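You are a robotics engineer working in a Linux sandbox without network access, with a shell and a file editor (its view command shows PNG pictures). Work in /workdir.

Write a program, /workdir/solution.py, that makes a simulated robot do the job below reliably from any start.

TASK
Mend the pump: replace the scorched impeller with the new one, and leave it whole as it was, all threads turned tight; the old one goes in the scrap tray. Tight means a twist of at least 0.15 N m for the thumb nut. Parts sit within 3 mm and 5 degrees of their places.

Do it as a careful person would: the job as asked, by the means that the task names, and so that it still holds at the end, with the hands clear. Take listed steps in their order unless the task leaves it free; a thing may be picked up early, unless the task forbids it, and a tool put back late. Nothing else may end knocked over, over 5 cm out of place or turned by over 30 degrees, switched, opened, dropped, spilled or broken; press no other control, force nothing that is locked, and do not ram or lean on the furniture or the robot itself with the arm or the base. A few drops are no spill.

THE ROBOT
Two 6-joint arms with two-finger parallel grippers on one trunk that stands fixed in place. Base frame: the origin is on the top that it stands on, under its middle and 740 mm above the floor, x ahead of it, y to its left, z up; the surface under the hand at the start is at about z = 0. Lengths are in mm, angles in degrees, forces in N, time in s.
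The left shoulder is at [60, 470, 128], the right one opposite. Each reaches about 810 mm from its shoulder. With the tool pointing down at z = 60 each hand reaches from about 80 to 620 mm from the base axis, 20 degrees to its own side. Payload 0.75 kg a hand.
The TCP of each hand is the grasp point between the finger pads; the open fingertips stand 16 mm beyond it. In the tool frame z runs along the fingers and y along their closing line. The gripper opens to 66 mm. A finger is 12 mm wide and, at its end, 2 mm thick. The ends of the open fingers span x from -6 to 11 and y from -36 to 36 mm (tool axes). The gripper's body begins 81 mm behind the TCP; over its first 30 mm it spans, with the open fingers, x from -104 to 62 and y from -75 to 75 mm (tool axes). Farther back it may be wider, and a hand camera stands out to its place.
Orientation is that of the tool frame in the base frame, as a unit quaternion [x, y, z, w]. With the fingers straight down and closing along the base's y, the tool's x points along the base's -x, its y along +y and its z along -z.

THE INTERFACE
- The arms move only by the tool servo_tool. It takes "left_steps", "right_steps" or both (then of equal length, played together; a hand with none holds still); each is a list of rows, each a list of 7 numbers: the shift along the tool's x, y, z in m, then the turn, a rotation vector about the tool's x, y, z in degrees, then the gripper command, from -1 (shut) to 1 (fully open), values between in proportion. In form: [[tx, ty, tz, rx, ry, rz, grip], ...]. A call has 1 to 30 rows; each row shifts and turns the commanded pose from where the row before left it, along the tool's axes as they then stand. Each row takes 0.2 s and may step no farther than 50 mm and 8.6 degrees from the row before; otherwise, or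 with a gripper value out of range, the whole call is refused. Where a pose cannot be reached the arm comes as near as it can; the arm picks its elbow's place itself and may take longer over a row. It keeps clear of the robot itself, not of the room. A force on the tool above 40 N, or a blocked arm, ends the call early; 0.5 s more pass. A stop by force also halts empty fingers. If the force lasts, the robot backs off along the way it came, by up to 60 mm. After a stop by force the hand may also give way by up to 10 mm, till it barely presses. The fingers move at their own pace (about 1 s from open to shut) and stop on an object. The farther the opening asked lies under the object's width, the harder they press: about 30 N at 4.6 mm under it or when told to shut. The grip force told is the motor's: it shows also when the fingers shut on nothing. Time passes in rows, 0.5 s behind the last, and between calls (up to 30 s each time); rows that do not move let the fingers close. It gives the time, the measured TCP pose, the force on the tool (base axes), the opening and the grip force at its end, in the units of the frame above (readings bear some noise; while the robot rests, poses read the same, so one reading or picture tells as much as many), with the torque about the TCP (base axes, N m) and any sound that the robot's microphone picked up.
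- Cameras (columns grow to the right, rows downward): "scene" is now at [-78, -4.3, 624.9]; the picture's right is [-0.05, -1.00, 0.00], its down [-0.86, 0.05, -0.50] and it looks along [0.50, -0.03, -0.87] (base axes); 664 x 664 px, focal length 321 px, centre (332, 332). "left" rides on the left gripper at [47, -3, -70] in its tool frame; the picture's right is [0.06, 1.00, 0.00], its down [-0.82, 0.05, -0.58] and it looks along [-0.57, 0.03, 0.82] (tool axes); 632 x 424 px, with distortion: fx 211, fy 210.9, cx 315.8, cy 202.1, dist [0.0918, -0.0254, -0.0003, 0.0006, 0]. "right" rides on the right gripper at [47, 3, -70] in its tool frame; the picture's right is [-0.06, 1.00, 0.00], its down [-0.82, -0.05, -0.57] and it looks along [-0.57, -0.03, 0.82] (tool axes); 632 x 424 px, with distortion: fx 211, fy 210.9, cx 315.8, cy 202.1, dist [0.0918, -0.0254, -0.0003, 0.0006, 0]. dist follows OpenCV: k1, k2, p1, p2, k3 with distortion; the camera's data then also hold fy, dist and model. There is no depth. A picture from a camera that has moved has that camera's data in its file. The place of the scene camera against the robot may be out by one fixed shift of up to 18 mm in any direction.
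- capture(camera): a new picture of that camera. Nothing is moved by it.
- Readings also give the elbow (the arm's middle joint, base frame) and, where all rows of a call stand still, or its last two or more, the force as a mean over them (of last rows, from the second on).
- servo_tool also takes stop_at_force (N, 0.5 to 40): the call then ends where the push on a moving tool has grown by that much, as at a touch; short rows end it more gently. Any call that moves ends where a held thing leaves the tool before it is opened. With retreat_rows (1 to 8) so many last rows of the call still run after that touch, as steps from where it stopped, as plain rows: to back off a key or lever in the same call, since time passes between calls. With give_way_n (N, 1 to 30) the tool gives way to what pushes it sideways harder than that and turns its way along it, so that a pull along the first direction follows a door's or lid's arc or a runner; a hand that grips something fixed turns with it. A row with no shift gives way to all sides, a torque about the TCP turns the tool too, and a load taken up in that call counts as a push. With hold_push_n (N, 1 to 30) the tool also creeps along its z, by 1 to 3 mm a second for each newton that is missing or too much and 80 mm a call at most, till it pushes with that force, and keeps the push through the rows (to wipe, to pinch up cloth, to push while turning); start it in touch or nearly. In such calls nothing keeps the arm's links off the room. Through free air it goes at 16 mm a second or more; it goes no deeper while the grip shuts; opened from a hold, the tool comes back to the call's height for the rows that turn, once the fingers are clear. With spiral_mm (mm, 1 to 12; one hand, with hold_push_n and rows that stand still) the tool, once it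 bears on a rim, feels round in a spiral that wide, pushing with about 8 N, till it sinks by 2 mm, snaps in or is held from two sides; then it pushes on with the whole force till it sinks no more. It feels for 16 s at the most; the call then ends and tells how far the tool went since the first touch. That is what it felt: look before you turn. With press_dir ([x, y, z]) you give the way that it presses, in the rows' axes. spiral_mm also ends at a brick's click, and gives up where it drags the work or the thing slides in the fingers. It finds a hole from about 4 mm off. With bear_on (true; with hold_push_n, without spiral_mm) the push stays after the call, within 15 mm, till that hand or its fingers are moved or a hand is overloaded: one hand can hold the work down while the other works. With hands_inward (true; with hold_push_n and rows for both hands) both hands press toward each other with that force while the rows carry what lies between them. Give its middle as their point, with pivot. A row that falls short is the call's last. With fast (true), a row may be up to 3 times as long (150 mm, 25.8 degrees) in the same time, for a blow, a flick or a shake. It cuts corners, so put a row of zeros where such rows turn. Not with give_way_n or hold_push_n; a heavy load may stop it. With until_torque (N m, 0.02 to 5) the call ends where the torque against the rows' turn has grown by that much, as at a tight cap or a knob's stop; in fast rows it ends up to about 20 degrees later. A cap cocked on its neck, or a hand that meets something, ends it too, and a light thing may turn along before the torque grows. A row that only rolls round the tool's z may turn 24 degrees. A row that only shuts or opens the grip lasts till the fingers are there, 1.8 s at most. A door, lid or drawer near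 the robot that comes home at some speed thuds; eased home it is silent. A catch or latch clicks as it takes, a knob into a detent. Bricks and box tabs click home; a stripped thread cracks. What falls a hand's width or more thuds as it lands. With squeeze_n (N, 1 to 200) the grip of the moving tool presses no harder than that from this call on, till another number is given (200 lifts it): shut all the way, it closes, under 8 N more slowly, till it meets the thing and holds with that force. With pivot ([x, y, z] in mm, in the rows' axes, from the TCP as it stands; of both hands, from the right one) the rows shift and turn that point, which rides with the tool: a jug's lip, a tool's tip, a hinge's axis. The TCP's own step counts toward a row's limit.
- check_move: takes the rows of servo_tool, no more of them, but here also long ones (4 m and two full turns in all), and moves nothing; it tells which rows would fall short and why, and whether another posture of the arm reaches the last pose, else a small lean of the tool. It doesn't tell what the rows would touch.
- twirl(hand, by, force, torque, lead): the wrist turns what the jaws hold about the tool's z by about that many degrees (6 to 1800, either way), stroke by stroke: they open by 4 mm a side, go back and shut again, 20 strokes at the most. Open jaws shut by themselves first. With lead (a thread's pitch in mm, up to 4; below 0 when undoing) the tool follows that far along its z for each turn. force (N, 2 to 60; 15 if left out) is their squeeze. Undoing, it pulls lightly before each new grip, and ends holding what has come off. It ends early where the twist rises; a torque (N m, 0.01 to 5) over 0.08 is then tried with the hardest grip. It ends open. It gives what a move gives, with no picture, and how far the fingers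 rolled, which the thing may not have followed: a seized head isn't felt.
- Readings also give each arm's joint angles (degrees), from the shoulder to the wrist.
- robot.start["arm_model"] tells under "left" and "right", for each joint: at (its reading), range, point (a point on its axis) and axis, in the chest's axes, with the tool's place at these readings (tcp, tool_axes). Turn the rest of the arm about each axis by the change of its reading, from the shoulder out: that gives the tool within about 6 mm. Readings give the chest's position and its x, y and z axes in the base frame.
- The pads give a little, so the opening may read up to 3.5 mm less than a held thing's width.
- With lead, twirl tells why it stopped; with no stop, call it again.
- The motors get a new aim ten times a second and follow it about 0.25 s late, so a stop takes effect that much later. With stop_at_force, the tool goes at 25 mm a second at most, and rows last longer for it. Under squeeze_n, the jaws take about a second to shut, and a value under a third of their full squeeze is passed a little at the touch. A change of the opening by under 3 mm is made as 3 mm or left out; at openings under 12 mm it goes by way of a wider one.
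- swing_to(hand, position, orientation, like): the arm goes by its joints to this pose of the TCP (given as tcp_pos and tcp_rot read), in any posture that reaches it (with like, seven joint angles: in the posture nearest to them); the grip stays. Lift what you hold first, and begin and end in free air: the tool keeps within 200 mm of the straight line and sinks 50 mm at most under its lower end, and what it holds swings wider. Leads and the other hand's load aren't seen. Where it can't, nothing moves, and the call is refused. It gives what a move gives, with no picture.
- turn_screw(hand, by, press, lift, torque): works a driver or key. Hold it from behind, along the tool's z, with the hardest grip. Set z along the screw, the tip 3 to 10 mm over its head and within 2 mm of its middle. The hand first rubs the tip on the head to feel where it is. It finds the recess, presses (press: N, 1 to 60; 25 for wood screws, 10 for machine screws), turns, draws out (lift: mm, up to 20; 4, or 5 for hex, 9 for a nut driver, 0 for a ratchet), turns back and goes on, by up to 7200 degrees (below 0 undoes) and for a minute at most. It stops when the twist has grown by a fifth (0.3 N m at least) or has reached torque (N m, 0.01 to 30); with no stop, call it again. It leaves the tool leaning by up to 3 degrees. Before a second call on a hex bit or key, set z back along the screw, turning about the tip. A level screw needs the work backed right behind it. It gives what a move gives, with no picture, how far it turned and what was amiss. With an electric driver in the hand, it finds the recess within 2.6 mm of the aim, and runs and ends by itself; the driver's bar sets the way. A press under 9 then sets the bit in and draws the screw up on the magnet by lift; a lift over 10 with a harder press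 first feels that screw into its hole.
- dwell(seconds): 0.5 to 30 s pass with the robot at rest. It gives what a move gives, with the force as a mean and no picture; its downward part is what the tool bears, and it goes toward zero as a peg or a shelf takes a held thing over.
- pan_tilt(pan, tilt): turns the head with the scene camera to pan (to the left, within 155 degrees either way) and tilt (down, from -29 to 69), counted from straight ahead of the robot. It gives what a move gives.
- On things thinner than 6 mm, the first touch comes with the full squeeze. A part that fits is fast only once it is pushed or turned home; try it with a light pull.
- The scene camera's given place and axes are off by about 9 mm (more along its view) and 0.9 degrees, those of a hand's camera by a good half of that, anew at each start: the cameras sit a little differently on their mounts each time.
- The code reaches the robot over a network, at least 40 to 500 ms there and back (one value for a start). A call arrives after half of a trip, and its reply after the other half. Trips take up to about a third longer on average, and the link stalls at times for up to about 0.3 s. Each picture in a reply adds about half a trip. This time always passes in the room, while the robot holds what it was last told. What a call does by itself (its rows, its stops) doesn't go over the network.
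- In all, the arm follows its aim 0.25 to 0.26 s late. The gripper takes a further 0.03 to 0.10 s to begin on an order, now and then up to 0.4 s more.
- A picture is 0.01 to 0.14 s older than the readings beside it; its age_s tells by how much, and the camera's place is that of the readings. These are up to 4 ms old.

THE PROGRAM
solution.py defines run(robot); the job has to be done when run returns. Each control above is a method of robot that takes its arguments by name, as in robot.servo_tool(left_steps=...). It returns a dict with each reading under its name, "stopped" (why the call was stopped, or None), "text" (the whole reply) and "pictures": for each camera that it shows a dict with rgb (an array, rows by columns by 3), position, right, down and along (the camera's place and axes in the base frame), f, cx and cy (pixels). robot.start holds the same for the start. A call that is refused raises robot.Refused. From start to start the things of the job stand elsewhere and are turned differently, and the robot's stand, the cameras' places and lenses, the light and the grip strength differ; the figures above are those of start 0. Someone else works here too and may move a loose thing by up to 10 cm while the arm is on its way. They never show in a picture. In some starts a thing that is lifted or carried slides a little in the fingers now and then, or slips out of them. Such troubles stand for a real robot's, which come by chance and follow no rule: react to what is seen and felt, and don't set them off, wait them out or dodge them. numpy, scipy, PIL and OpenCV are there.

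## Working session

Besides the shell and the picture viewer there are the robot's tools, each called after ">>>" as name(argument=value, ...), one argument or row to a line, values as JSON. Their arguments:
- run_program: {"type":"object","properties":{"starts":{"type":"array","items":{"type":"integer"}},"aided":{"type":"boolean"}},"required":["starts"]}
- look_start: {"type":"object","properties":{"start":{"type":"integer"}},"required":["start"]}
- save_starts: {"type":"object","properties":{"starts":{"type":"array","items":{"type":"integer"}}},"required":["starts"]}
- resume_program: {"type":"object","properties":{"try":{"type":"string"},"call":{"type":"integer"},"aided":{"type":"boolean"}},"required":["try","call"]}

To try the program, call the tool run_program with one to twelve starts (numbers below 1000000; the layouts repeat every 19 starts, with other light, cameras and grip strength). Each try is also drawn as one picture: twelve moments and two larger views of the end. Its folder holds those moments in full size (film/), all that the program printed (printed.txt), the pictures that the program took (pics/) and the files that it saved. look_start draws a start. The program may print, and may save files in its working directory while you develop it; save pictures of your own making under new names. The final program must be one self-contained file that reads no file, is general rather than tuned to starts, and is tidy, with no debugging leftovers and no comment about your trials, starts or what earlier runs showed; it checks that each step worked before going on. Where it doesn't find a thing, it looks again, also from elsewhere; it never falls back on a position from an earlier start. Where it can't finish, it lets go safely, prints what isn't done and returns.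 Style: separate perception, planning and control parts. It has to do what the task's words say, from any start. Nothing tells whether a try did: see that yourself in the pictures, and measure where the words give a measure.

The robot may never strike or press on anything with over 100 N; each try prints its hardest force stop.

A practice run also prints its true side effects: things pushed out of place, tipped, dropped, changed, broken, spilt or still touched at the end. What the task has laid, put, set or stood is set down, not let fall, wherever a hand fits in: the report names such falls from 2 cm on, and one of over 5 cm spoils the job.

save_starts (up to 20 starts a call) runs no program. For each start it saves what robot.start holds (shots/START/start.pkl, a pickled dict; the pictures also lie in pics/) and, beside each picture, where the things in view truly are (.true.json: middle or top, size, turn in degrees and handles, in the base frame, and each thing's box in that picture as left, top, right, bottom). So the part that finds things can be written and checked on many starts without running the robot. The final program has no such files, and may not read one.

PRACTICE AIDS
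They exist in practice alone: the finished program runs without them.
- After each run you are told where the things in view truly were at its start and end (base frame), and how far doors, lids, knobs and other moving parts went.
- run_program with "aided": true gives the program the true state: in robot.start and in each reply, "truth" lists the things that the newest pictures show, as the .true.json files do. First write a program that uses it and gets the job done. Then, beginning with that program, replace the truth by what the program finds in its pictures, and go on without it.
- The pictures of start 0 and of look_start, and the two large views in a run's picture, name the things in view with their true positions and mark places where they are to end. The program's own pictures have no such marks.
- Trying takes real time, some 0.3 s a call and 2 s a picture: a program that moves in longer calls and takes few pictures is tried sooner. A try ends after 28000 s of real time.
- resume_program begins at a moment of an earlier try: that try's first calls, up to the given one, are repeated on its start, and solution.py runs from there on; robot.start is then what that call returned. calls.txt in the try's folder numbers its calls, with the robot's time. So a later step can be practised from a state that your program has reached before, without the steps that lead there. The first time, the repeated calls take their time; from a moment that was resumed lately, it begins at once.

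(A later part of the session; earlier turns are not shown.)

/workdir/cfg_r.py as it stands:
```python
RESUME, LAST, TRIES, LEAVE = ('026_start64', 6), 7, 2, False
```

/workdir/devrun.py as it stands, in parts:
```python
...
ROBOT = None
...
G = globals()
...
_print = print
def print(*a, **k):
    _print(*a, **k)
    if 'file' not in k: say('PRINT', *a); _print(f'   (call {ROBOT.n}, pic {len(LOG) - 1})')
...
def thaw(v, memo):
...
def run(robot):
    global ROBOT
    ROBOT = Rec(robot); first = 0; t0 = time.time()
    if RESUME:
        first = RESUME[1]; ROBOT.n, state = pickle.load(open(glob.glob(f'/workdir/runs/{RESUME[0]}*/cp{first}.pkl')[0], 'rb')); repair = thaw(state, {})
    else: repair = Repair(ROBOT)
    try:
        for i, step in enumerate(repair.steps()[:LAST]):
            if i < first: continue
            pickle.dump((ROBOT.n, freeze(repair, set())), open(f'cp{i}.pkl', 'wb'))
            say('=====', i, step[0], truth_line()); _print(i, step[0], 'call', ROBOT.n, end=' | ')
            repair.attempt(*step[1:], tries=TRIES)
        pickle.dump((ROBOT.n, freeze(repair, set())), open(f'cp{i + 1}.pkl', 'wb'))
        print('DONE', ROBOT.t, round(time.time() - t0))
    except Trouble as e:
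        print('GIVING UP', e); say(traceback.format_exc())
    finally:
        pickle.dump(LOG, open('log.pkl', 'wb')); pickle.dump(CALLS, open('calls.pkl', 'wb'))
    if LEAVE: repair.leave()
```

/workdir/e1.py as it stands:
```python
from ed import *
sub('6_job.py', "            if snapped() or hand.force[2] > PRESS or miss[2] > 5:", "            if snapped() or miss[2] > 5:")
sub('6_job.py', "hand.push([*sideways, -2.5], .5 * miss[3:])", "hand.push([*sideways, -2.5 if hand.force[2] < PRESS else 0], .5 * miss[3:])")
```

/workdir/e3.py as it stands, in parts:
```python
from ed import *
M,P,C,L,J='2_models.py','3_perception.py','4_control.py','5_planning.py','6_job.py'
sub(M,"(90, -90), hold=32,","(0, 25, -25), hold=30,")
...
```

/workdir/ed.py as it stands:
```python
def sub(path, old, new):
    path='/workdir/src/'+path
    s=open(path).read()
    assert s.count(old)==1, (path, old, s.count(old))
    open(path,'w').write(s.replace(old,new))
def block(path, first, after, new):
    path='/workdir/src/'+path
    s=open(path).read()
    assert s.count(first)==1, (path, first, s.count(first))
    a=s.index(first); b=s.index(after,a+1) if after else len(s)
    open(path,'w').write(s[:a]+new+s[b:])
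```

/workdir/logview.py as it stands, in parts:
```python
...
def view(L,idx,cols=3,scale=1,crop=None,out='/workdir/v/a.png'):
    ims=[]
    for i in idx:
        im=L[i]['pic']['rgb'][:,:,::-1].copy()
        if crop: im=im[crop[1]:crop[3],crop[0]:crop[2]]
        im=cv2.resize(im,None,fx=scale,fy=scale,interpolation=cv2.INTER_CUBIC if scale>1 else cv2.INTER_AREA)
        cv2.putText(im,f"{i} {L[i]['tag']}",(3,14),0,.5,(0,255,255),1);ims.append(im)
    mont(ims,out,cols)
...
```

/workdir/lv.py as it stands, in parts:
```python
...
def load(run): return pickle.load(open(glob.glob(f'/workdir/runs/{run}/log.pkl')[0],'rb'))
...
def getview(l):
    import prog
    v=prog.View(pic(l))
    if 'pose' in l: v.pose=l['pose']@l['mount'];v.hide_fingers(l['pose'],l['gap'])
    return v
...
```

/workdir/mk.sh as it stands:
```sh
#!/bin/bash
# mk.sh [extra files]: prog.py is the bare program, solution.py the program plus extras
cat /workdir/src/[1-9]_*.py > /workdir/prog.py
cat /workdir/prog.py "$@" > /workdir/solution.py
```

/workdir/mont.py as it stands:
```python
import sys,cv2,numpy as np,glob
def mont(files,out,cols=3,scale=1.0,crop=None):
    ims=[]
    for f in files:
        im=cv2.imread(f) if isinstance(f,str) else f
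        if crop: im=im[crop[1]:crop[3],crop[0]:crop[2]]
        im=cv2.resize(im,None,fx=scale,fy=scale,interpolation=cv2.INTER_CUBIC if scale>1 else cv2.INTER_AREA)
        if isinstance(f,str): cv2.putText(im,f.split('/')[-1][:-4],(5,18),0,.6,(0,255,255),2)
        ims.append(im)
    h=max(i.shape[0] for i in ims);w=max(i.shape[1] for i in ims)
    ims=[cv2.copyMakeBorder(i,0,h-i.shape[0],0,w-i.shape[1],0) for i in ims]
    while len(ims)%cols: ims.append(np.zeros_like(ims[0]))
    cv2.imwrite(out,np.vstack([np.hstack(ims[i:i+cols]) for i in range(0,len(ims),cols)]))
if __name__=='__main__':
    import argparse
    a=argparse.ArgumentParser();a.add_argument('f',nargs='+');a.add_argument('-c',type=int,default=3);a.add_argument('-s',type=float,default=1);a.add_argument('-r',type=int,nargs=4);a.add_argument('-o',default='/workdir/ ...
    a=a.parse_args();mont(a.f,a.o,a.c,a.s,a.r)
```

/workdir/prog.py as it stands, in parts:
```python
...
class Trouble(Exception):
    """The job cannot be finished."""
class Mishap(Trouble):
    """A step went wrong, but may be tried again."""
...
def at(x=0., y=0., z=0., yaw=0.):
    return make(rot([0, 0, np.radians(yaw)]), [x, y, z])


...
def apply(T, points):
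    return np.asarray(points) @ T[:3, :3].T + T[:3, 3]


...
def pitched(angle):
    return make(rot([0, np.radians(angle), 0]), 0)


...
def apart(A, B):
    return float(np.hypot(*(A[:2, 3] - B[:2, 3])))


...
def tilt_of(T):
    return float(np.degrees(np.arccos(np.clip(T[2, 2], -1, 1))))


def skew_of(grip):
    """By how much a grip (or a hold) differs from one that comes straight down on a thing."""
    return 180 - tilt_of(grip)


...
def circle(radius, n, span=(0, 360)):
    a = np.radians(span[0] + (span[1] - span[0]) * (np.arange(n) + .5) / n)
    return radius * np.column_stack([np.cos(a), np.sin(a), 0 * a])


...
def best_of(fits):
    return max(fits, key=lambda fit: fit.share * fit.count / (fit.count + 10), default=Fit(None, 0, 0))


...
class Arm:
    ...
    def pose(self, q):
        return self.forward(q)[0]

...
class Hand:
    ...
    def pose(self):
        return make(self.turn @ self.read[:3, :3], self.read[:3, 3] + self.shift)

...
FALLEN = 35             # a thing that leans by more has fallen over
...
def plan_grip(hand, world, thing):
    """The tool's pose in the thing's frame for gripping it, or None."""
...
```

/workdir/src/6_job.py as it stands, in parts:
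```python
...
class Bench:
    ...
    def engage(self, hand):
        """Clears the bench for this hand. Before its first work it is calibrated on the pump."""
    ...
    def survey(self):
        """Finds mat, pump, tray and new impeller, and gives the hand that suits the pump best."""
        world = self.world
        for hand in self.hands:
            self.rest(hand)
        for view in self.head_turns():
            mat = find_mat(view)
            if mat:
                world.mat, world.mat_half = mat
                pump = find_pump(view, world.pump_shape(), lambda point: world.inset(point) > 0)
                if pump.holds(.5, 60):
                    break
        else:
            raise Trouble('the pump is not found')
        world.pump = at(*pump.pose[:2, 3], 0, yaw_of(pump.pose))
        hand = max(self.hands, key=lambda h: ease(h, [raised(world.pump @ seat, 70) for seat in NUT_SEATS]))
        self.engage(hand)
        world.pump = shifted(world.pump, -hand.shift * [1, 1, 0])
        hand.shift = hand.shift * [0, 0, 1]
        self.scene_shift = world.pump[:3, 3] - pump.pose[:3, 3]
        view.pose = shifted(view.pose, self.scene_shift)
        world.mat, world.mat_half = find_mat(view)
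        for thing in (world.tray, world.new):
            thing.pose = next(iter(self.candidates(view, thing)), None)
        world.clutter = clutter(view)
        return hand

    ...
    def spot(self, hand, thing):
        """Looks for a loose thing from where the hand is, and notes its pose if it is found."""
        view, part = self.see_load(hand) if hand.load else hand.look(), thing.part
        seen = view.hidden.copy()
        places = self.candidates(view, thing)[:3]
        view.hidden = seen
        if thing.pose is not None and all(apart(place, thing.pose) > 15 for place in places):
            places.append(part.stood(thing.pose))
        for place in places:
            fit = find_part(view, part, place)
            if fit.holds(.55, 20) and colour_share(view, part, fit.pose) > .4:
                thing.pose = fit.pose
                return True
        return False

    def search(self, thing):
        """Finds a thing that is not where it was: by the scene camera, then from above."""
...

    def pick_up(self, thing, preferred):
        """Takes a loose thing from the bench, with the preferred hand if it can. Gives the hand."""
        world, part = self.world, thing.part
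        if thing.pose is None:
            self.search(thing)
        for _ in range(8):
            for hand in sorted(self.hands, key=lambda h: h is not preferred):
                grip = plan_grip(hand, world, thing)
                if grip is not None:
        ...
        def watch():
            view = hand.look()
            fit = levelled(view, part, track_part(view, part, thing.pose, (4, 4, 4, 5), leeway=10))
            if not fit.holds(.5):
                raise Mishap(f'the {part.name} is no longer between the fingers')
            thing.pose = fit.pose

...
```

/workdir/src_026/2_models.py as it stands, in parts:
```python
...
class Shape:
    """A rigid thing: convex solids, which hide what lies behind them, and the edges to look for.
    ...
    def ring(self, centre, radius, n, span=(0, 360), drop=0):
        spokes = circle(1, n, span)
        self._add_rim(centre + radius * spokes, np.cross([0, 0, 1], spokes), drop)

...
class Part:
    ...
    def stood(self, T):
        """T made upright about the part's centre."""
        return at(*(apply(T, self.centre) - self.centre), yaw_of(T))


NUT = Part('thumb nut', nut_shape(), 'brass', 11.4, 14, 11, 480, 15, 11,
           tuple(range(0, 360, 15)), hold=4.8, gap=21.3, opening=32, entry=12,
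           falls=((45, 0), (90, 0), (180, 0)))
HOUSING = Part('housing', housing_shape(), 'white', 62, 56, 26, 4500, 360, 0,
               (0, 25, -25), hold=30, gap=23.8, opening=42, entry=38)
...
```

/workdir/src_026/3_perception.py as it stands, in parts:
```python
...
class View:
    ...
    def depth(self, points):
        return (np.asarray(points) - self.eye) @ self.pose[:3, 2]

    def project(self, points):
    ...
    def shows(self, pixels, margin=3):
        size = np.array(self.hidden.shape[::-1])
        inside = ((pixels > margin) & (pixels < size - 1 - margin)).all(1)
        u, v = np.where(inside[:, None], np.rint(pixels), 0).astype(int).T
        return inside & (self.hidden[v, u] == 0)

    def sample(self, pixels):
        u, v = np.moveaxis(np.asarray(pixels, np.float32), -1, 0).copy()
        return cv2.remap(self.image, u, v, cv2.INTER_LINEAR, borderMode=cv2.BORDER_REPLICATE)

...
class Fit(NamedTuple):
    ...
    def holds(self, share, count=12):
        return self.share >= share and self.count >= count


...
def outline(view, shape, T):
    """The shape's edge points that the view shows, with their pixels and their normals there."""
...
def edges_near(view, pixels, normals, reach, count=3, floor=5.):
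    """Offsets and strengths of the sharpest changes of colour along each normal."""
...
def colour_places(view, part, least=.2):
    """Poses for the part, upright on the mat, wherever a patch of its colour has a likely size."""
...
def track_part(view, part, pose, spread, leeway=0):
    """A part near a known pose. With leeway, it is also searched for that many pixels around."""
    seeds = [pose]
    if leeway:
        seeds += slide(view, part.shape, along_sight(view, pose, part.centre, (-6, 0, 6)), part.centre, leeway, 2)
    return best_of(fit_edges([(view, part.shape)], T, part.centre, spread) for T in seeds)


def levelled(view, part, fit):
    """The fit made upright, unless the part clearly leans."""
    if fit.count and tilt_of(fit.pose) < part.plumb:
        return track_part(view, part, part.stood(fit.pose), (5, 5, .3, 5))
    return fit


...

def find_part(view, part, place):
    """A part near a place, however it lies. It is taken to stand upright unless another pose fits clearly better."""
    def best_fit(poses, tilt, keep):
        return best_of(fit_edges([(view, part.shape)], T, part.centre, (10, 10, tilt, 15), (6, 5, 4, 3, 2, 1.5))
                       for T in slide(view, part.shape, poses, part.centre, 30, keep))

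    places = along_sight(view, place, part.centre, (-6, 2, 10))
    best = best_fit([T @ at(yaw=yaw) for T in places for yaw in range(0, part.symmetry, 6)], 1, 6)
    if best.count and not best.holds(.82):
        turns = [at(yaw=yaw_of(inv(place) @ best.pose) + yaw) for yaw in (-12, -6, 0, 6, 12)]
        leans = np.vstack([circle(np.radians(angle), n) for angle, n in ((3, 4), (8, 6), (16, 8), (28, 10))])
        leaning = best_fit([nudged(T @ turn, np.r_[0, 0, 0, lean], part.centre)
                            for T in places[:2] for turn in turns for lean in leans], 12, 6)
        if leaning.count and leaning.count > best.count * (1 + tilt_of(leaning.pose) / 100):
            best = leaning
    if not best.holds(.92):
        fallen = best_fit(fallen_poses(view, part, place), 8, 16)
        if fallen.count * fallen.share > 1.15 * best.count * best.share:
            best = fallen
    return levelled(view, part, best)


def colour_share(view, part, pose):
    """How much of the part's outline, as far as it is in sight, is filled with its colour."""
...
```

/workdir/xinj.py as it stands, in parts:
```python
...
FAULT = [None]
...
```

```bash
cd /workdir && cp -r src src_030 && python - <<'E'
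from ed import *
sub('2_models.py', """           tuple(range(0, 360, 15)), hold=4.8, gap=21.3, opening=32, entry=12,
           falls=((45, 0), (90, 0), (180, 0)))
""", """           tuple(range(0, 360, 15)), hold=4.8, gap=21.3, opening=32, entry=12, falls=((90, 0), (180, 0)))
NUT_FLIP = at(z=18.3) @ pitched(180)    # turns a nut over, leaving its knurled part in place
""")
sub('3_perception.py', """def find_part(view, part, place):
""", '''def which_way_up(view, pose):
    """The fit of a nut that stands on one of its faces. Upside down, its boss shows as a ring on top."""
    fit = track_part(view, NUT, NUT.stood(pose if tilt_of(pose) < 90 else pose @ NUT_FLIP), (10, 10, 1, 15))
    boss = Shape()
    boss.ring([0, 0, NUT.height], 7, 32)
    _, pixels, normals = outline(view, boss, fit.pose)
    if len(pixels) < 8:
        return fit
    strengths = edges_near(view, pixels, normals, 2 * view.focal[0] / view.depth(pose[:3, 3]), floor=0)[1][:, 0]
    if np.percentile(strengths, 75) > 2.5 + .04 * np.median(view.sample(pixels[None]).sum(2)):
        return track_part(view, NUT, fit.pose @ NUT_FLIP, (10, 10, 1, 15))
    return fit


def find_part(view, part, place):
''')
sub('3_perception.py', "    if best.count and not best.holds(.82):\n", "    if part is not NUT and best.count and not best.holds(.82):\n")
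sub('3_perception.py', """            best = fallen
    return levelled(view, part, best)
""", """            best = fallen
    if part is NUT and best.count and abs(tilt_of(best.pose) - 90) > 45:
        return which_way_up(view, best.pose)
    return levelled(view, part, best)
""")
E
./mk.sh
cat > t35.py <<'E'
# offline nut finder on logged find pictures
import sys, lv, pickle, glob, numpy as np, prog as P
from multiprocessing import Pool
np.set_printoptions(precision=2, suppress=True, linewidth=200)
def job(d):
    run=d[5:]; out=[]
    try: L=lv.load(run)
    except Exception: return out
    for i,l in enumerate(L):
        fs=[f for f in l['fits'] if f['kind']=='find' and f['name']=='thumb nut']
        if not fs or 'pose' not in l or l['hold'] is not None: continue
        v=lv.getview(l)
        for t in l['truth']:
            if 'nut' not in t['name'] or 'centre' not in t or t['centre'][2]>60: continue
            c=np.array(t['centre'],float)
            if not v.shows(v.project(c)[None],25)[0] or v.depth(c)>190: continue
            pl=[T for T in P.colour_places(v,P.NUT) if P.apart(T,P.at(*c))<45]
            place=min(pl,key=lambda T:P.apart(T,P.at(*c))) if pl else P.at(*c[:2],11)
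            f=P.find_part(v,P.NUT,place)
            if f.pose is None: out.append((run,i,t['tilt'],-1,0,0,0,0,0,0,len(pl))); continue
            out.append((run,i,t['tilt'],P.tilt_of(f.pose),f.share,f.count,P.colour_share(v,P.NUT,f.pose),np.linalg.norm(P.apply(f.pose,[0,0,7])-c),v.depth(c),P.skew_of(l['pose']),len(pl)))
    return out
if __name__=='__main__':
    R=sum(Pool(2).map(job,sorted(sum((glob.glob('runs/'+a) for a in sys.argv[1:]),[])),1),[])
    print(len(R))
    for r in R:
        if r[2]>20 or abs(r[2]-r[3])>10 or r[4]<.6 or r[6]<.4 or not r[-1]: print('%s %d true %d got %.0f share %.2f %d col %.2f err %.0f depth %.0f skew %.0f places %d'%r, '<<<<' if abs(r[2]-r[3])>20 else '')
E
time python t35.py '02[2-6]*'
```

```text
344
022_start27 61 true 0 got 0 share 0.97 36 col 0.22 err 8 depth 160 skew 1 places 0 
022_start29 62 true 0 got 0 share 0.90 64 col 0.34 err 1 depth 104 skew 1 places 1 
022_start34 61 true 90 got 86 share 0.76 65 col 0.56 err 7 depth 153 skew 0 places 1 
022_start34 63 true 90 got 82 share 0.67 55 col 0.72 err 5 depth 158 skew 0 places 1 
022_start34 65 true 90 got 83 share 0.72 62 col 0.75 err 5 depth 141 skew 0 places 1 
023_start40 223 true 180 got 179 share 0.72 68 col 0.90 err 1 depth 117 skew 0 places 1 
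023_start40 224 true 180 got 179 share 0.70 64 col 0.50 err 3 depth 132 skew 45 places 1 
023_start40 227 true 180 got 179 share 0.60 55 col 0.57 err 3 depth 133 skew 49 places 1 
023_start40 230 true 180 got 179 share 0.67 60 col 0.42 err 3 depth 128 skew 38 places 1 
023_start40 231 true 180 got 180 share 0.52 45 col 0.00 err 33 depth 132 skew 47 places 0 
023_start40 232 true 180 got 179 share 0.60 55 col 0.45 err 2 depth 130 skew 39 places 1 
023_start40 233 true 180 got 179 share 0.73 66 col 0.50 err 2 depth 131 skew 39 places 1 
023_start40 236 true 180 got 179 share 0.37 34 col 0.04 err 33 depth 134 skew 50 places 0 
023_start40 241 true 180 got 180 share 0.82 75 col 0.41 err 2 depth 135 skew 29 places 1 
023_start40 242 true 180 got 179 share 0.59 47 col 0.00 err 33 depth 132 skew 50 places 0 
023_start40 243 true 180 got 180 share 0.76 69 col 0.34 err 2 depth 136 skew 39 places 1 
023_start40 245 true 180 got 0 share 0.94 68 col 0.80 err 7 depth 164 skew 3 places 1 <<<<
023_start40 246 true 180 got 179 share 0.74 72 col 0.84 err 3 depth 124 skew 2 places 1 
023_start40 247 true 180 got 180 share 0.73 71 col 0.79 err 2 depth 131 skew 2 places 1 
023_start40 248 true 180 got 179 share 0.34 31 col 0.03 err 36 depth 126 skew 51 places 0 
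023_start41 197 true 90 got 90 share 0.94 83 col 0.79 err 5 depth 139 skew 0 places 1 
023_start41 198 true 90 got 91 share 0.96 69 col 0.75 err 6 depth 125 skew 51 places 0 
023_start44 165 true 0 got 179 share 0.55 52 col 0.61 err 8 depth 139 skew 0 places 1 <<<<
023_start46 65 true 0 got 1 share 0.78 58 col 0.39 err 5 depth 159 skew 2 places 1 
023_start49 65 true 0 got 0 share 0.97 39 col 0.20 err 4 depth 160 skew 1 places 0 
023_start50 67 true 0 got 1 share 0.86 63 col 0.27 err 7 depth 172 skew 1 places 0 
023_start51 69 true 0 got 91 share 0.25 13 col 0.00 err 17 depth 180 skew 3 places 0 <<<<
026_start56 68 true 0 got 0 share 0.92 44 col 0.40 err 1 depth 164 skew 1 places 1 
026_start56 68 true 0 got 85 share 0.41 37 col 0.20 err 6 depth 172 skew 1 places 1 <<<<
026_start59 134 true 180 got 179 share 0.68 68 col 0.62 err 4 depth 105 skew 0 places 1 
026_start59 135 true 180 got 179 share 0.78 72 col 0.39 err 4 depth 116 skew 49 places 1 
026_start59 137 true 180 got 180 share 0.80 78 col 0.83 err 2 depth 154 skew 0 places 1 
026_start59 138 true 180 got 179 share 0.74 72 col 0.85 err 2 depth 118 skew 0 places 1 
026_start59 141 true 180 got 180 share 0.77 75 col 0.84 err 1 depth 125 skew 0 places 1 
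026_start59 142 true 180 got 179 share 0.70 64 col 0.56 err 3 depth 119 skew 50 places 1 
026_start59 145 true 180 got 179 share 0.91 83 col 0.26 err 2 depth 123 skew 41 places 1 
026_start59 147 true 180 got 180 share 0.78 76 col 0.84 err 2 depth 154 skew 0 places 1 
026_start59 148 true 180 got 180 share 0.73 71 col 0.82 err 2 depth 118 skew 0 places 1 
026_start60 190 true 90 got 91 share 0.85 68 col 0.65 err 4 depth 154 skew 1 places 1 
026_start60 191 true 90 got 89 share 0.90 64 col 0.15 err 10 depth 118 skew 52 places 0 
026_start60 193 true 90 got 90 share 0.82 69 col 0.65 err 3 depth 154 skew 0 places 1 
026_start60 194 true 90 got 89 share 0.96 68 col 0.10 err 10 depth 118 skew 51 places 0 
026_start60 196 true 90 got 91 share 0.89 71 col 0.53 err 4 depth 153 skew 0 places 1 
026_start60 197 true 90 got 89 share 0.92 66 col 0.12 err 9 depth 119 skew 52 places 0 
026_start60 199 true 90 got 90 share 0.86 74 col 0.70 err 4 depth 153 skew 0 places 1 
026_start60 200 true 90 got 89 share 0.94 67 col 0.13 err 10 depth 119 skew 51 places 0 
026_start60 202 true 90 got 90 share 0.86 74 col 0.67 err 4 depth 154 skew 0 places 1 
026_start60 203 true 90 got 90 share 0.93 67 col 0.13 err 9 depth 118 skew 51 places 0 
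026_start60 205 true 90 got 90 share 0.90 74 col 0.68 err 4 depth 154 skew 0 places 1 
026_start60 206 true 90 got 90 share 0.96 68 col 0.12 err 9 depth 120 skew 51 places 0 
026_start60 208 true 90 got 90 share 0.80 68 col 0.62 err 5 depth 153 skew 0 places 1 
026_start60 209 true 90 got 88 share 0.89 64 col 0.10 err 10 depth 120 skew 50 places 0 
026_start60 211 true 90 got 90 share 0.84 73 col 0.67 err 4 depth 153 skew 0 places 1 
026_start60 212 true 90 got 89 share 0.93 67 col 0.10 err 10 depth 119 skew 50 places 0 
026_start60 214 true 90 got 90 share 0.79 66 col 0.64 err 4 depth 154 skew 0 places 1 
026_start60 215 true 90 got 89 share 0.92 65 col 0.10 err 10 depth 118 skew 51 places 0 
026_start60 217 true 90 got 90 share 0.79 69 col 0.64 err 4 depth 154 skew 0 places 1 
026_start60 218 true 90 got 90 share 0.99 71 col 0.09 err 9 depth 118 skew 51 places 0 
026_start60 220 true 90 got 90 share 0.84 72 col 0.64 err 4 depth 154 skew 0 places 1 
026_start60 221 true 90 got 90 share 0.92 66 col 0.11 err 10 depth 119 skew 51 places 0 
026_start60 223 true 90 got 90 share 0.84 71 col 0.64 err 3 depth 153 skew 0 places 1 
026_start60 224 true 90 got 90 share 0.92 66 col 0.11 err 10 depth 119 skew 51 places 0 
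026_start60 226 true 90 got 90 share 0.86 72 col 0.68 err 4 depth 154 skew 0 places 1 
026_start60 227 true 90 got 90 share 0.93 67 col 0.09 err 9 depth 119 skew 51 places 0 
026_start60 229 true 90 got 90 share 0.81 69 col 0.66 err 4 depth 153 skew 0 places 1 
026_start60 230 true 90 got 90 share 0.93 67 col 0.09 err 10 depth 119 skew 50 places 0 
026_start60 232 true 90 got 90 share 0.87 73 col 0.67 err 4 depth 154 skew 0 places 1 
026_start60 233 true 90 got 90 share 0.94 67 col 0.12 err 10 depth 119 skew 51 places 0 
026_start60 235 true 90 got 90 share 0.87 76 col 0.67 err 4 depth 154 skew 0 places 1 
026_start60 236 true 90 got 89 share 0.92 65 col 0.11 err 10 depth 120 skew 50 places 0 
026_start60 238 true 90 got 90 share 0.83 70 col 0.69 err 4 depth 153 skew 0 places 1 
026_start60 239 true 90 got 90 share 0.92 65 col 0.10 err 10 depth 118 skew 51 places 0 
026_start60 241 true 90 got 90 share 0.81 70 col 0.65 err 4 depth 153 skew 0 places 1 
026_start60 242 true 90 got 89 share 0.99 71 col 0.11 err 10 depth 119 skew 50 places 0 
026_start60 244 true 90 got 90 share 0.82 69 col 0.63 err 4 depth 154 skew 0 places 1 
026_start60 245 true 90 got 90 share 0.96 69 col 0.11 err 10 depth 119 skew 51 places 0 
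026_start60 247 true 90 got 90 share 0.84 73 col 0.69 err 4 depth 153 skew 0 places 1 
026_start60 248 true 90 got 89 share 0.96 68 col 0.13 err 10 depth 118 skew 51 places 0 
026_start60 250 true 90 got 90 share 0.83 71 col 0.67 err 4 depth 154 skew 0 places 1 
026_start60 251 true 90 got 88 share 0.97 69 col 0.12 err 9 depth 118 skew 51 places 0 
026_start60 253 true 90 got 90 share 0.86 72 col 0.69 err 4 depth 154 skew 0 places 1 
026_start60 254 true 90 got 88 share 0.90 65 col 0.11 err 9 depth 120 skew 51 places 0 
026_start60 256 true 90 got 90 share 0.76 64 col 0.65 err 4 depth 153 skew 0 places 1 
026_start60 257 true 90 got 89 share 0.88 63 col 0.09 err 9 depth 119 skew 51 places 0 
026_start60 259 true 90 got 90 share 0.81 68 col 0.64 err 4 depth 153 skew 0 places 1 
026_start60 260 true 90 got 89 share 0.88 63 col 0.10 err 9 depth 118 skew 51 places 0 
026_start60 262 true 90 got 87 share 0.73 66 col 0.48 err 8 depth 155 skew 0 places 1 
026_start60 263 true 90 got 91 share 0.80 67 col 0.68 err 3 depth 120 skew 4 places 1 
026_start60 264 true 90 got 179 share 0.47 46 col 0.53 err 12 depth 119 skew 42 places 1 <<<<
026_start60 267 true 90 got 87 share 0.91 78 col 0.66 err 10 depth 123 skew 40 places 1 
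026_start61 145 true 180 got 179 share 0.79 77 col 0.78 err 2 depth 160 skew 0 places 1 
026_start61 146 true 180 got 179 share 0.78 76 col 0.78 err 1 depth 123 skew 0 places 1 
026_start64 61 true 0 got 1 share 0.91 51 col 0.25 err 4 depth 160 skew 1 places 0 
real	1m15.965s
user	2m19.207s
sys	0m2.507s
```

```bash
cd /workdir && cat > t34.py <<'E'
import sys, lv, pickle, numpy as np, cv2
from prog import *
from mont import mont
ims=[]
for a in sys.argv[1:]:
    if '_' in a: L=lv.load(a); continue
    l=L[int(a)]; v=lv.getview(l)
    ts=[np.array(t['centre'],float) for t in l['truth'] if 'nut' in t['name'] and 'centre' in t and t['centre'][2]<60]
    c=min(ts,key=lambda c:np.linalg.norm(c-l['pose'][:3,3]))
    pl=[T for T in colour_places(v,NUT) if apart(T,at(*c))<45]
    f=find_part(v,NUT,min(pl,key=lambda T:apart(T,at(*c))) if pl else at(*c[:2],11))
    pix=outline(v,NUT.shape,f.pose)[1]
    c=pix.mean(0).astype(int); im=lv.pic(l)['rgb'][:,:,::-1]
    x0,y0=max(c[0]-45,0),max(c[1]-45,0)
    a=cv2.resize(im[y0:y0+90,x0:x0+90],None,fx=4,fy=4,interpolation=cv2.INTER_CUBIC); b=a.copy()
    for p in pix: cv2.circle(b,tuple(((p-[x0,y0]+.5)*4).astype(int).tolist()),2,(0,0,255),-1)
    ims+= [a,b]
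mont(ims,'v/a.png',4)
E
python t34.py 023_start40 245 246 023_start44 165 026_start60 264 194 193 026_start59 145 135
```

```text
(no output)
```

View /workdir/v/a.png

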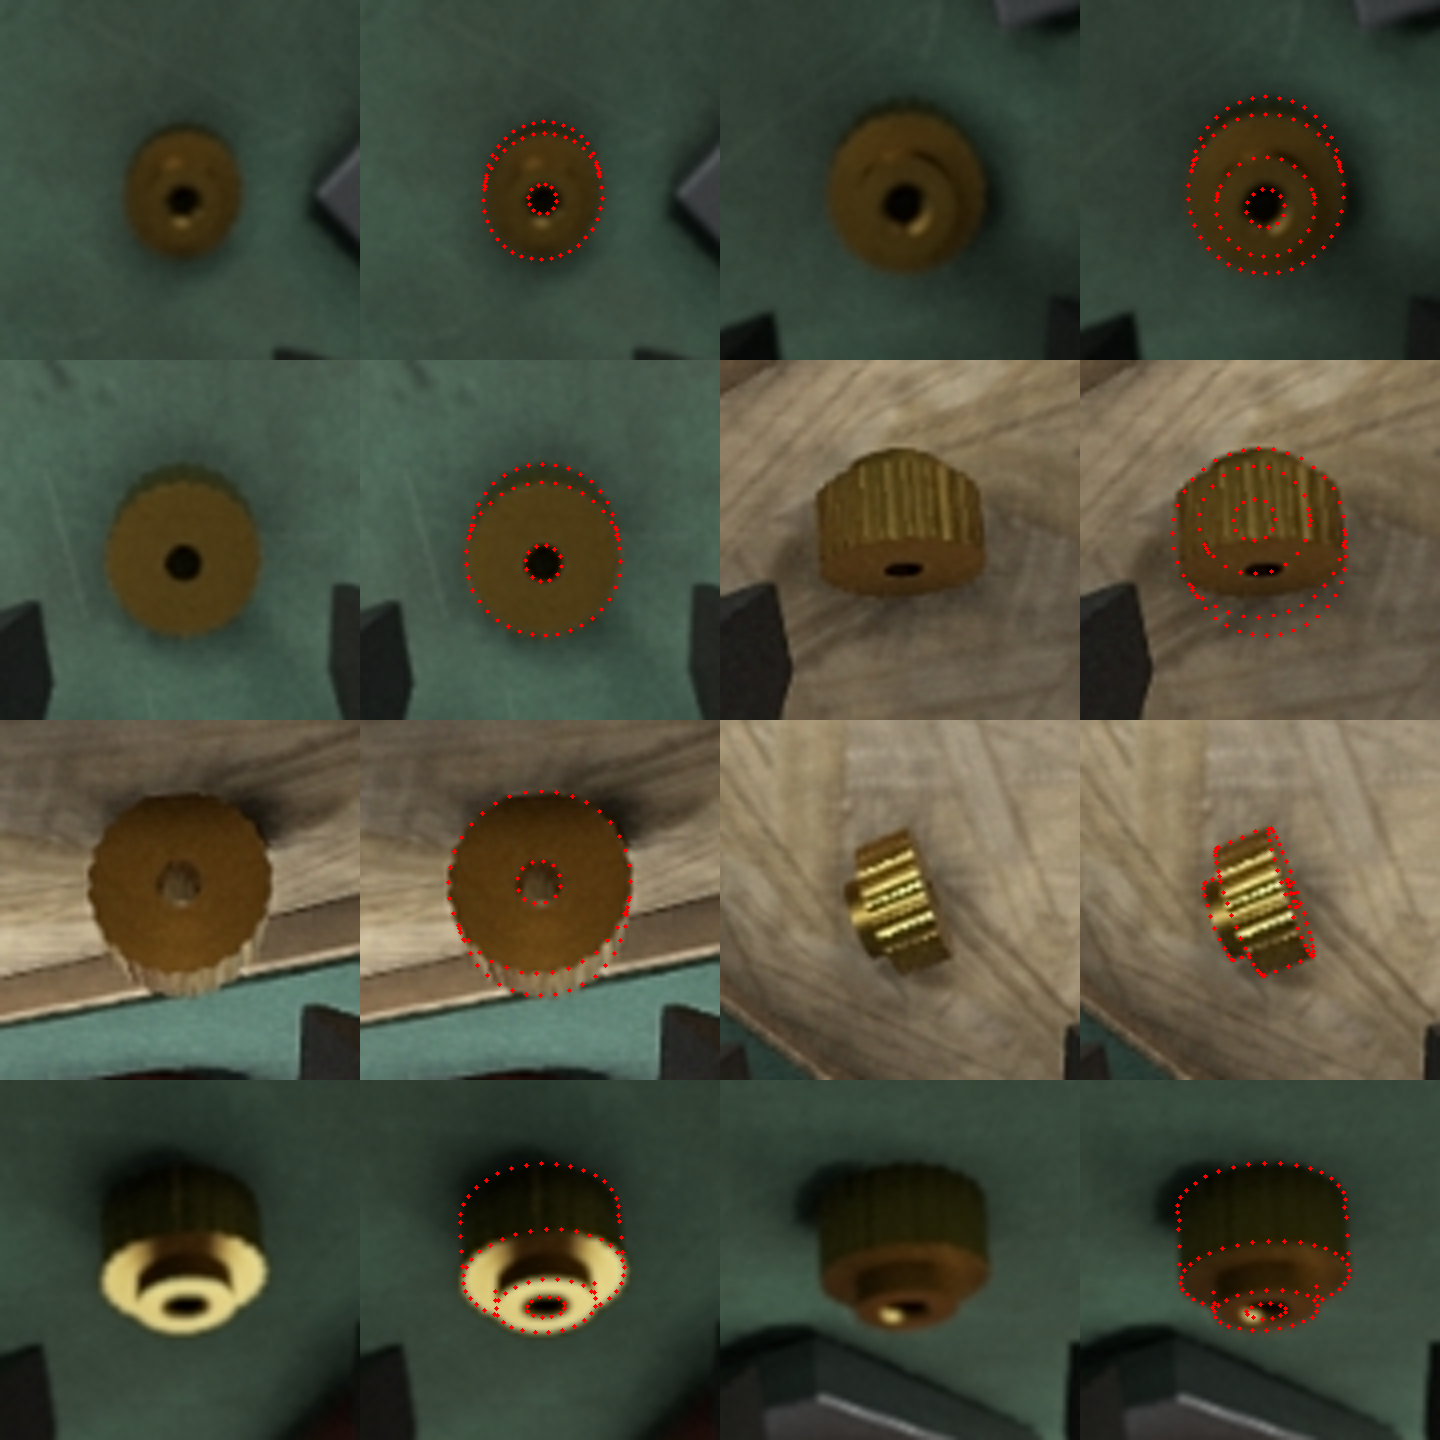

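```bash
cd /workdir && python - <<'E'
from ed import *
sub('6_job.py', """        for place in places:
            fit = find_part(view, part, place)
            if fit.holds(.55, 20) and colour_share(view, part, fit.pose) > .4:
""", """        known = []
        if thing.pose is not None and tilt_of(thing.pose) > FALLEN:
            known.append(track_part(view, part, thing.pose, (6, 6, 8, 8), leeway=30))
        for place in places:
            fit = best_of([find_part(view, part, place), *known])
            if fit.holds(.8, 45) or fit.holds(.55, 20) and colour_share(view, part, fit.pose) > .25:
""")
block('6_job.py', "    def pick_up(self, thing, preferred):", "            self.engage(hand)\n            if hand.gap_order != part.opening:", '''    def choose_grip(self, thing, preferred):
        """The hand that is to take a loose thing, the preferred one if it can, and its grip."""
        for look_first in (thing.pose is None, True):
            if look_first:
                self.search(thing)
            for hand in sorted(self.hands, key=lambda h: h is not preferred):
                grip = plan_grip(hand, self.world, thing)
                if grip is not None:
                    return hand, grip
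        raise Trouble(f'the {thing.part.name} is out of reach')

    def pick_up(self, thing, preferred):
        """Takes a loose thing from the bench, with the preferred hand if it can. Gives the hand."""
        world, part = self.world, thing.part
        for _ in range(8):
            hand, grip = self.choose_grip(thing, preferred)
''')
sub('6_job.py', """            if not fit.holds(.5):
                raise Mishap(f'the {part.name} is no longer between""", """            if not fit.holds(.4):
                raise Mishap(f'the {part.name} is no longer between""")
E
grep -n "def choose_grip" -A48 src/6_job.py
echo "RESUME, LAST, TRIES, LEAVE = ('026_start59', 8), 9, 6, False" > cfg_r.py
echo "FAULTS = [[('drop', 8, .6)]]" > cfg_f1.py
rm -rf inj; mkdir inj; ./mk.sh devrun.py cfg_r.py xinj.py cfg_f1.py; grep -n "=====" runs/026_start59/trace.txt | cut -c1-60;  grep -n "=====" runs/026_start61/trace.txt | cut -c1-60
```

```text
239:    def choose_grip(self, thing, preferred):
240-        """The hand that is to take a loose thing, the preferred one if it can, and its grip."""
241-        for look_first in (thing.pose is None, True):
242-            if look_first:
243-                self.search(thing)
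244-            for hand in sorted(self.hands, key=lambda h: h is not preferred):
245-                grip = plan_grip(hand, self.world, thing)
246-                if grip is not None:
247-                    return hand, grip
248-        raise Trouble(f'the {thing.part.name} is out of reach')
249-
250-    def pick_up(self, thing, preferred):
251-        """Takes a loose thing from the bench, with the preferred hand if it can. Gives the hand."""
252-        world, part = self.world, thing.part
253-        for _ in range(8):
254-            hand, grip = self.choose_grip(thing, preferred)
255-            self.engage(hand)
256-            if hand.gap_order != part.opening:
257-                hand.grip(part.opening)
258-            self.travel(hand, thing.pose @ backed(grip, hover_lift(part)), thing)
259-            if not self.spot(hand, thing):
260-                self.search(thing)
261-                continue
262-            grip = plan_grip(hand, world, thing)
263-            if grip is not None and within(offset(backed(hand.pose, -hover_lift(part)), thing.pose @ grip),
264-                                           (12, 15, 14, 20)):
265-                break
266-        else:
267-            raise Mishap(f'the {part.name} does not stay put')
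268-
269-        def watch():
270-            view = hand.look()
271-            fit = levelled(view, part, track_part(view, part, thing.pose, (4, 4, 4, 5), leeway=10))
272-            if not fit.holds(.4):
273-                raise Mishap(f'the {part.name} is no longer between the fingers')
274-            thing.pose = fit.pose
275-
276-        try:
277-            self.close_in(hand, thing, grip, watch)
278-            self.shut_on(hand, thing)
279-        except Mishap:
280-            world.avoid(apply(thing.pose @ grip, fingertips(part.opening)))
281-            raise
282-        self.carry(hand, thing, hand.pose)
283-        hand.move(raised(hand.pose, 30), step=6)
284-        self.see_load(hand)
285-        return hand
286-
287-    def fetch(self, thing, hands):
1:[0 t0 p-1] ===== 0 find the pump 
15:[11 t14 p4] ===== 1 take off nut 1 p housing [273.0, -130
113:[77 t146 p23] ===== 2 take off nut 2 p housing [273.0, -
212:[153 t289 p42] ===== 3 take off nut 3 p housing [273.0, 
310:[226 t429 p61] ===== 4 take off the housing p housing [2
361:[275 t477 p68] ===== 5 put the scorched impeller in the 
409:[316 t521 p74] ===== 6 fit the new impeller p housing [4
571:[443 t656 p105] ===== 7 put the housing back p housing [
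671:[503 t710 p129] ===== 8 tighten nut 1 p housing [272.0, 
1:[0 t0 p-1] ===== 0 find the pump 
15:[11 t18 p4] ===== 1 take off nut 1 p housing [273.0, 20.0
112:[76 t154 p23] ===== 2 take off nut 2 p housing [273.0, 2
211:[150 t296 p42] ===== 3 take off nut 3 p housing [273.0, 
319:[232 t454 p64] ===== 4 take off the housing p housing [2
364:[278 t506 p70] ===== 5 put the scorched impeller in the 
418:[335 t574 p80] ===== 6 fit the new impeller p housing [3
543:[408 t653 p108] ===== 7 put the housing back p housing [
675:[491 t743 p138] ===== 8 tighten nut 1 p housing [272.0, 
```

```bash
cd /workdir && python - <<'E'
s=open('devrun.py').read()
old="""    if RESUME:
        first = RESUME[1]; ROBOT.n, state = pickle.load(open(glob.glob(f'/workdir/runs/{RESUME[0]}*/cp{first}.pkl')[0], 'rb')); repair = thaw(state, {})
"""
new="""    if RESUME:
        def miss(c):
            n = pickle.load(open(f'/workdir/runs/{c[0]}/cp{c[1]}.pkl', 'rb'))[0]
            r = [x for x in pickle.load(open(f'/workdir/runs/{c[0]}/calls.pkl', 'rb')) if x[0] == n][0][3]
            return sum(np.linalg.norm(np.subtract(r[k], robot.start[k])) for k in ('left_tcp_pos', 'right_tcp_pos', 't'))
        name, first, last, *faults = min(RESUME, key=miss) if len(RESUME) > 1 else RESUME[0]
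        G['LAST'] = last; _print('RESUMING', name, first)
        if 'FAULT' in G: FAULT[0] = faults
        ROBOT.n, state = pickle.load(open(f'/workdir/runs/{name}/cp{first}.pkl', 'rb')); repair = thaw(state, {})
"""
assert old in s
open('devrun.py','w').write(s.replace(old,new))
E
cat > cfg_r.py <<'E'
LAST, TRIES, LEAVE = 99, 6, False
RESUME = [('026_start59', 8, 9, ('drop', 8, .6)), ('026_start61', 8, 9, ('drop', 8, .6)), ('026_start62', 8, 9), ('026_start60', 10, 11, ('drop', 10, .8))]
E
./mk.sh devrun.py cfg_r.py xinj.py; grep -h "INJECT" runs/026_start{59,60,61}/trace.txt | cut -c1-100; head -3 runs/026_start59/calls.txt
```

```text
[525 t735 p133] INJECT ('drop', 8, 0.6) [ 365.14 -118.07  132.76]
[670 t1039 p187] INJECT ('drop', 10, 0.8) [ 269.7  -141.14  164.29]
1 2.4 s servo_tool
2 4.0 s servo_tool
3 4.2 s capture
```

>>> resume_program(
  try="026_start59",
  call=503,
  aided=true,
)

```text
start 59: the program crashed; ended at 710 s after 0 calls; force stops 0; side effects: none; picture: runs/031_start59/film.png
truly, at the start (base frame, mm): pump housing middle [273.0, -130.0, 113.0], turned -90.0 degrees; new impeller middle [191.0, 83.0, 20.0], turned 159.0 degrees; thumb nut middle [327.0, -130.0, 118.0], turned -90.0 degrees; thumb nut middle [259.0, -87.0, 118.0], turned -90.0 degrees; thumb nut middle [259.0, -174.0, 118.0], turned -90.0 degrees; pump scrap top [281.0, -345.0, 15.0], turned -90.0 degrees; scrap tray middle [281.0, -345.0, 25.0], turned -90.0 degrees; pump leaflet middle [611.0, -400.0, 133.0], turned -90.0 degrees; pump motor middle [280.0, -130.0, 67.0], turned -90.0 degrees; pump job board middle [341.0, -130.0, 17.0], turned -90.0 degrees
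truly, at the end (base frame, mm): pump housing middle [272.0, -132.0, 113.0], turned -90.0 degrees; new impeller middle [277.0, -133.0, 98.0], turned 180.0 degrees; thumb nut middle [427.0, -92.0, 18.0], turned 117.0 degrees; thumb nut middle [386.0, -25.0, 18.0], turned 156.0 degrees; thumb nut middle [322.0, 15.0, 18.0], turned -145.0 degrees; scorched impeller middle [285.0, -344.0, 24.0], turned -90.0 degrees; pump scrap top [281.0, -345.0, 15.0], turned -90.0 degrees; pump motor middle [278.0, -133.0, 67.0], turned -90.0 degrees; pump job board middle [341.0, -130.0, 17.0], turned -90.0 degrees; scrap tray middle [281.0, -345.0, 25.0], turned -90.0 degrees; pump leaflet middle [611.0, -400.0, 133.0], turned -90.0 degrees
Traceback (most recent call last):
  File "solution.py", line 2093, in run
    name, first, last, *faults = min(RESUME, key=miss) if len(RESUME) > 1 else RESUME[0]
                                 ~~~^^^^^^^^^^^^^^^^^^
  File "solution.py", line 2092, in miss
    return sum(np.linalg.norm(np.subtract(r[k], robot.start[k])) for k in ('left_tcp_pos', 'right_tcp_pos', 't'))
  File "solution.py", line 2092, in <genexpr>
    return sum(np.linalg.norm(np.subtract(r[k], robot.start[k])) for k in ('left_tcp_pos', 'right_tcp_pos', 't'))
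                                          ~^^^
KeyError: 'left_tcp_pos'
```

```bash
cd /workdir && python - <<'E'
s=open('devrun.py').read()
s=s.replace("for k in ('left_tcp_pos', 'right_tcp_pos', 't'))","for k in ('left_tcp_pos', 'right_tcp_pos', 't') if k in r and k in robot.start)")
open('devrun.py','w').write(s)
import pickle
for c in [('026_start59', 8), ('026_start61', 8), ('026_start62', 8), ('026_start60', 10)]:
    n = pickle.load(open(f'/workdir/runs/{c[0]}/cp{c[1]}.pkl', 'rb'))[0]
    r = [x for x in pickle.load(open(f'/workdir/runs/{c[0]}/calls.pkl', 'rb')) if x[0] == n][0]
    print(n, r[1], r[3].get('t'), list(r[3])[:5])
E
./mk.sh devrun.py cfg_r.py xinj.py
```

```text
503 capture None ['stopped', 'text', 'taken']
491 capture None ['stopped', 'text', 'taken']
758 capture None ['stopped', 'text', 'taken']
652 servo_tool 1017.3 ['stopped', 'text', 't', 'left_tcp_pos', 'left_tcp_rot']
```

```bash
cd /workdir && python - <<'E'
import pickle
r = [x for x in pickle.load(open(f'/workdir/runs/026_start59/calls.pkl', 'rb')) if x[0] == 503][0]
print(r)
s=open('devrun.py').read()
old=s[s.index("        def miss(c):"):s.index("        name, first, last")]
new="""        def miss(c):
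            n = pickle.load(open(f'/workdir/runs/{c[0]}/cp{c[1]}.pkl', 'rb'))[0]
            r = [x for x in pickle.load(open(f'/workdir/runs/{c[0]}/calls.pkl', 'rb')) if x[0] == n][0]
            if r[1] != 'capture': return abs(r[3]['t'] - robot.start.get('t', 1e9))
            l = [l for l in pickle.load(open(f'/workdir/runs/{c[0]}/log.pkl', 'rb')) if l['n'] == n][0]
            p = robot.start['pictures'].get(l['cam'])
            return np.linalg.norm(np.subtract(l['pic']['position'], p['position'])) if p else 1e9
"""
open('devrun.py','w').write(s.replace(old,new))
E
./mk.sh devrun.py cfg_r.py xinj.py
```

```text
(503, 'capture', {'camera': 'right'}, {'stopped': None, 'text': 'taken', 'taken': ''})
```

>>> resume_program(
  try="026_start59",
  call=503,
  aided=true,
)

```text
start 59: the program ran to its end; ended at 1003 s after 203 calls; force stops 0; side effects: none; picture: runs/032_start59/film.png
truly, at the start (base frame, mm): pump housing middle [273.0, -130.0, 113.0], turned -90.0 degrees; new impeller middle [191.0, 83.0, 20.0], turned 159.0 degrees; thumb nut middle [327.0, -130.0, 118.0], turned -90.0 degrees; thumb nut middle [259.0, -87.0, 118.0], turned -90.0 degrees; thumb nut middle [259.0, -174.0, 118.0], turned -90.0 degrees; pump scrap top [281.0, -345.0, 15.0], turned -90.0 degrees; scrap tray middle [281.0, -345.0, 25.0], turned -90.0 degrees; pump leaflet middle [611.0, -400.0, 133.0], turned -90.0 degrees; pump motor middle [280.0, -130.0, 67.0], turned -90.0 degrees; pump job board middle [341.0, -130.0, 17.0], turned -90.0 degrees
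truly, at the end (base frame, mm): pump housing middle [272.0, -132.0, 113.0], turned -90.0 degrees; new impeller middle [277.0, -133.0, 98.0], turned 180.0 degrees; thumb nut middle [325.0, -132.0, 118.0], turned 86.0 degrees; thumb nut middle [386.0, -25.0, 18.0], turned 156.0 degrees; thumb nut middle [322.0, 16.0, 18.0], turned -145.0 degrees; scorched impeller middle [285.0, -344.0, 24.0], turned -90.0 degrees; pump scrap top [281.0, -345.0, 15.0], turned -90.0 degrees; pump motor middle [278.0, -133.0, 67.0], turned -90.0 degrees; pump job board middle [341.0, -130.0, 17.0], turned -90.0 degrees; scrap tray middle [281.0, -345.0, 25.0], turned -90.0 degrees; pump leaflet middle [611.0, -400.0, 133.0], turned -90.0 degrees
RESUMING 026_start59 8
8 tighten nut 1 call 503 | the thumb nut slipped out of the fingers; trying again
   (call 529, pic 3)
DONE 1003.3 299
   (call 706, pic 51)
```

```bash
cd /workdir && grep -n "find thumb\|PRINT\|=====\|PICK\|PARK\|SET_D\|SEARCH\|INSERT\|INJECT\|REPLY" runs/032_start59/trace.txt | cut -c1-150 | head -60
```

```text
1:[503 t0 p-1] ===== 8 tighten nut 1 
2:[503 t0 p-1] PICK_UP
8:[506 t715 p0]     find thumb nut 0.92 65 [428.01 -91.06  11.67  -0.24   0.03 142.71]
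21:[526 t735 p3] INSERT
23:[527 t737 p3] INJECT ('drop', 8, 0.6) [ 365.09 -113.93  133.55]
24:[528 t738 p3] REPLY None ['heard: thud']
26:[529 t740 p3] PRINT the thumb nut slipped out of the fingers; trying again
30:[532 t745 p3] PICK_UP
37:[536 t754 p4]     find thumb nut 0.77 76 [ 351.1  -221.33   27.26   68.76 -165.89    1.23]
45:[538 t767 p5]     find thumb nut 0.69 63 [ 355.27 -221.33   25.94   -0.02  179.99   -1.55]
57:[548 t781 p8] PARK
62:[551 t791 p9] SET_DOWN
72:[561 t800 p10]     find thumb nut 0.68 60 [424.5  -98.35  24.57 -70.83  67.42  71.92]
74:[561 t800 p10] PICK_UP
79:[563 t805 p11]     find thumb nut 0.84 66 [423.05 -98.07  23.47 -71.63  70.71  68.71]
90:[575 t817 p14] PARK
95:[577 t821 p15] SET_DOWN
109:[590 t834 p16]     find thumb nut 1.0 60 [426.37 -97.06  13.82   0.27   0.02  77.24]
110:[590 t834 p16] PICK_UP
115:[592 t838 p17]     find thumb nut 0.93 66 [425.48 -96.7   11.68  -0.01  -0.14  43.33]
131:[608 t853 p21] INSERT
263:[697 t994 p50] REPLY stopped in row 5 (right hand): the torque grew by the amount asked; the commanded pose is now the measured one ['stopped in r
275:[706 t1003 p51] PRINT DONE 1003.3 299
```

>>> resume_program(
  try="026_start61",
  call=491,
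  aided=true,
)

```text
start 61: the program ran to its end; ended at 963 s after 134 calls; force stops 0; side effects: none; picture: runs/033_start61/film.png
truly, at the start (base frame, mm): pump housing middle [273.0, 20.0, 113.0], turned -90.0 degrees; new impeller middle [166.0, 72.0, 14.0], turned -67.0 degrees; thumb nut middle [327.0, 20.0, 118.0], turned -90.0 degrees; thumb nut middle [259.0, 63.0, 118.0], turned -90.0 degrees; thumb nut middle [259.0, -24.0, 118.0], turned -90.0 degrees; scorched impeller middle [279.0, 20.0, 98.0], turned -90.0 degrees; pump scrap top [281.0, -195.0, 15.0], turned -90.0 degrees; scrap tray middle [281.0, -195.0, 25.0], turned -90.0 degrees; pump motor middle [280.0, 20.0, 67.0], turned -90.0 degrees; pump job board middle [341.0, 20.0, 17.0], turned -90.0 degrees; pump leaflet middle [611.0, -250.0, 133.0], turned -90.0 degrees
truly, at the end (base frame, mm): pump housing middle [272.0, 20.0, 113.0], turned -89.0 degrees; new impeller middle [278.0, 20.0, 98.0], turned -89.0 degrees; thumb nut middle [326.0, 21.0, 118.0], turned -61.0 degrees; thumb nut middle [237.0, 196.0, 18.0], turned -157.0 degrees; thumb nut middle [258.0, 265.0, 18.0], turned 41.0 degrees; scorched impeller middle [281.0, -194.0, 24.0], turned -91.0 degrees; pump scrap top [281.0, -195.0, 15.0], turned -90.0 degrees; pump motor middle [279.0, 20.0, 67.0], turned -89.0 degrees; pump job board middle [341.0, 20.0, 17.0], turned -90.0 degrees; scrap tray middle [281.0, -195.0, 25.0], turned -90.0 degrees; pump leaflet middle [611.0, -250.0, 133.0], turned -90.0 degrees
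RESUMING 026_start61 8
8 tighten nut 1 call 491 | the thumb nut slipped out of the fingers; trying again
   (call 512, pic 4)
DONE 963.1 222
   (call 625, pic 40)
```

>>> resume_program(
  try="026_start62",
  call=758,
  aided=true,
)

```text
start 62: the program ran to its end; ended at 1328 s after 123 calls; force stops 0; side effects: none; picture: runs/034_start62/film.png
truly, at the start (base frame, mm): pump housing middle [273.0, 20.0, 113.0], turned -90.0 degrees; new impeller middle [246.0, 152.0, 20.0], turned -61.0 degrees; thumb nut middle [327.0, 20.0, 118.0], turned -90.0 degrees; thumb nut middle [259.0, 64.0, 118.0], turned -90.0 degrees; thumb nut middle [259.0, -23.0, 118.0], turned -90.0 degrees; pump scrap top [281.0, -195.0, 15.0], turned -90.0 degrees; pump motor middle [280.0, 20.0, 67.0], turned -90.0 degrees; scrap tray middle [281.0, -195.0, 25.0], turned -90.0 degrees; pump job board middle [341.0, 20.0, 17.0], turned -90.0 degrees; pump leaflet middle [617.0, -271.0, 133.0], turned -89.0 degrees
truly, at the end (base frame, mm): pump housing middle [275.0, 17.0, 113.0], turned -93.0 degrees; new impeller middle [280.0, 18.0, 99.0], turned 2.0 degrees; thumb nut middle [329.0, 15.0, 118.0], turned 68.0 degrees; thumb nut middle [256.0, 234.0, 18.0], turned -162.0 degrees; thumb nut middle [446.0, 116.0, 18.0], turned -174.0 degrees; scorched impeller middle [282.0, -196.0, 24.0], turned -90.0 degrees; pump scrap top [282.0, -196.0, 15.0], turned -90.0 degrees; pump motor middle [281.0, 18.0, 67.0], turned -93.0 degrees; pump job board middle [342.0, 19.0, 17.0], turned -90.0 degrees; scrap tray middle [282.0, -196.0, 25.0], turned -90.0 degrees; pump leaflet middle [617.0, -271.0, 133.0], turned -89.0 degrees
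RESUMING 026_start62 8
8 tighten nut 1 call 758 | DONE 1327.7 219
   (call 881, pic 34)
```

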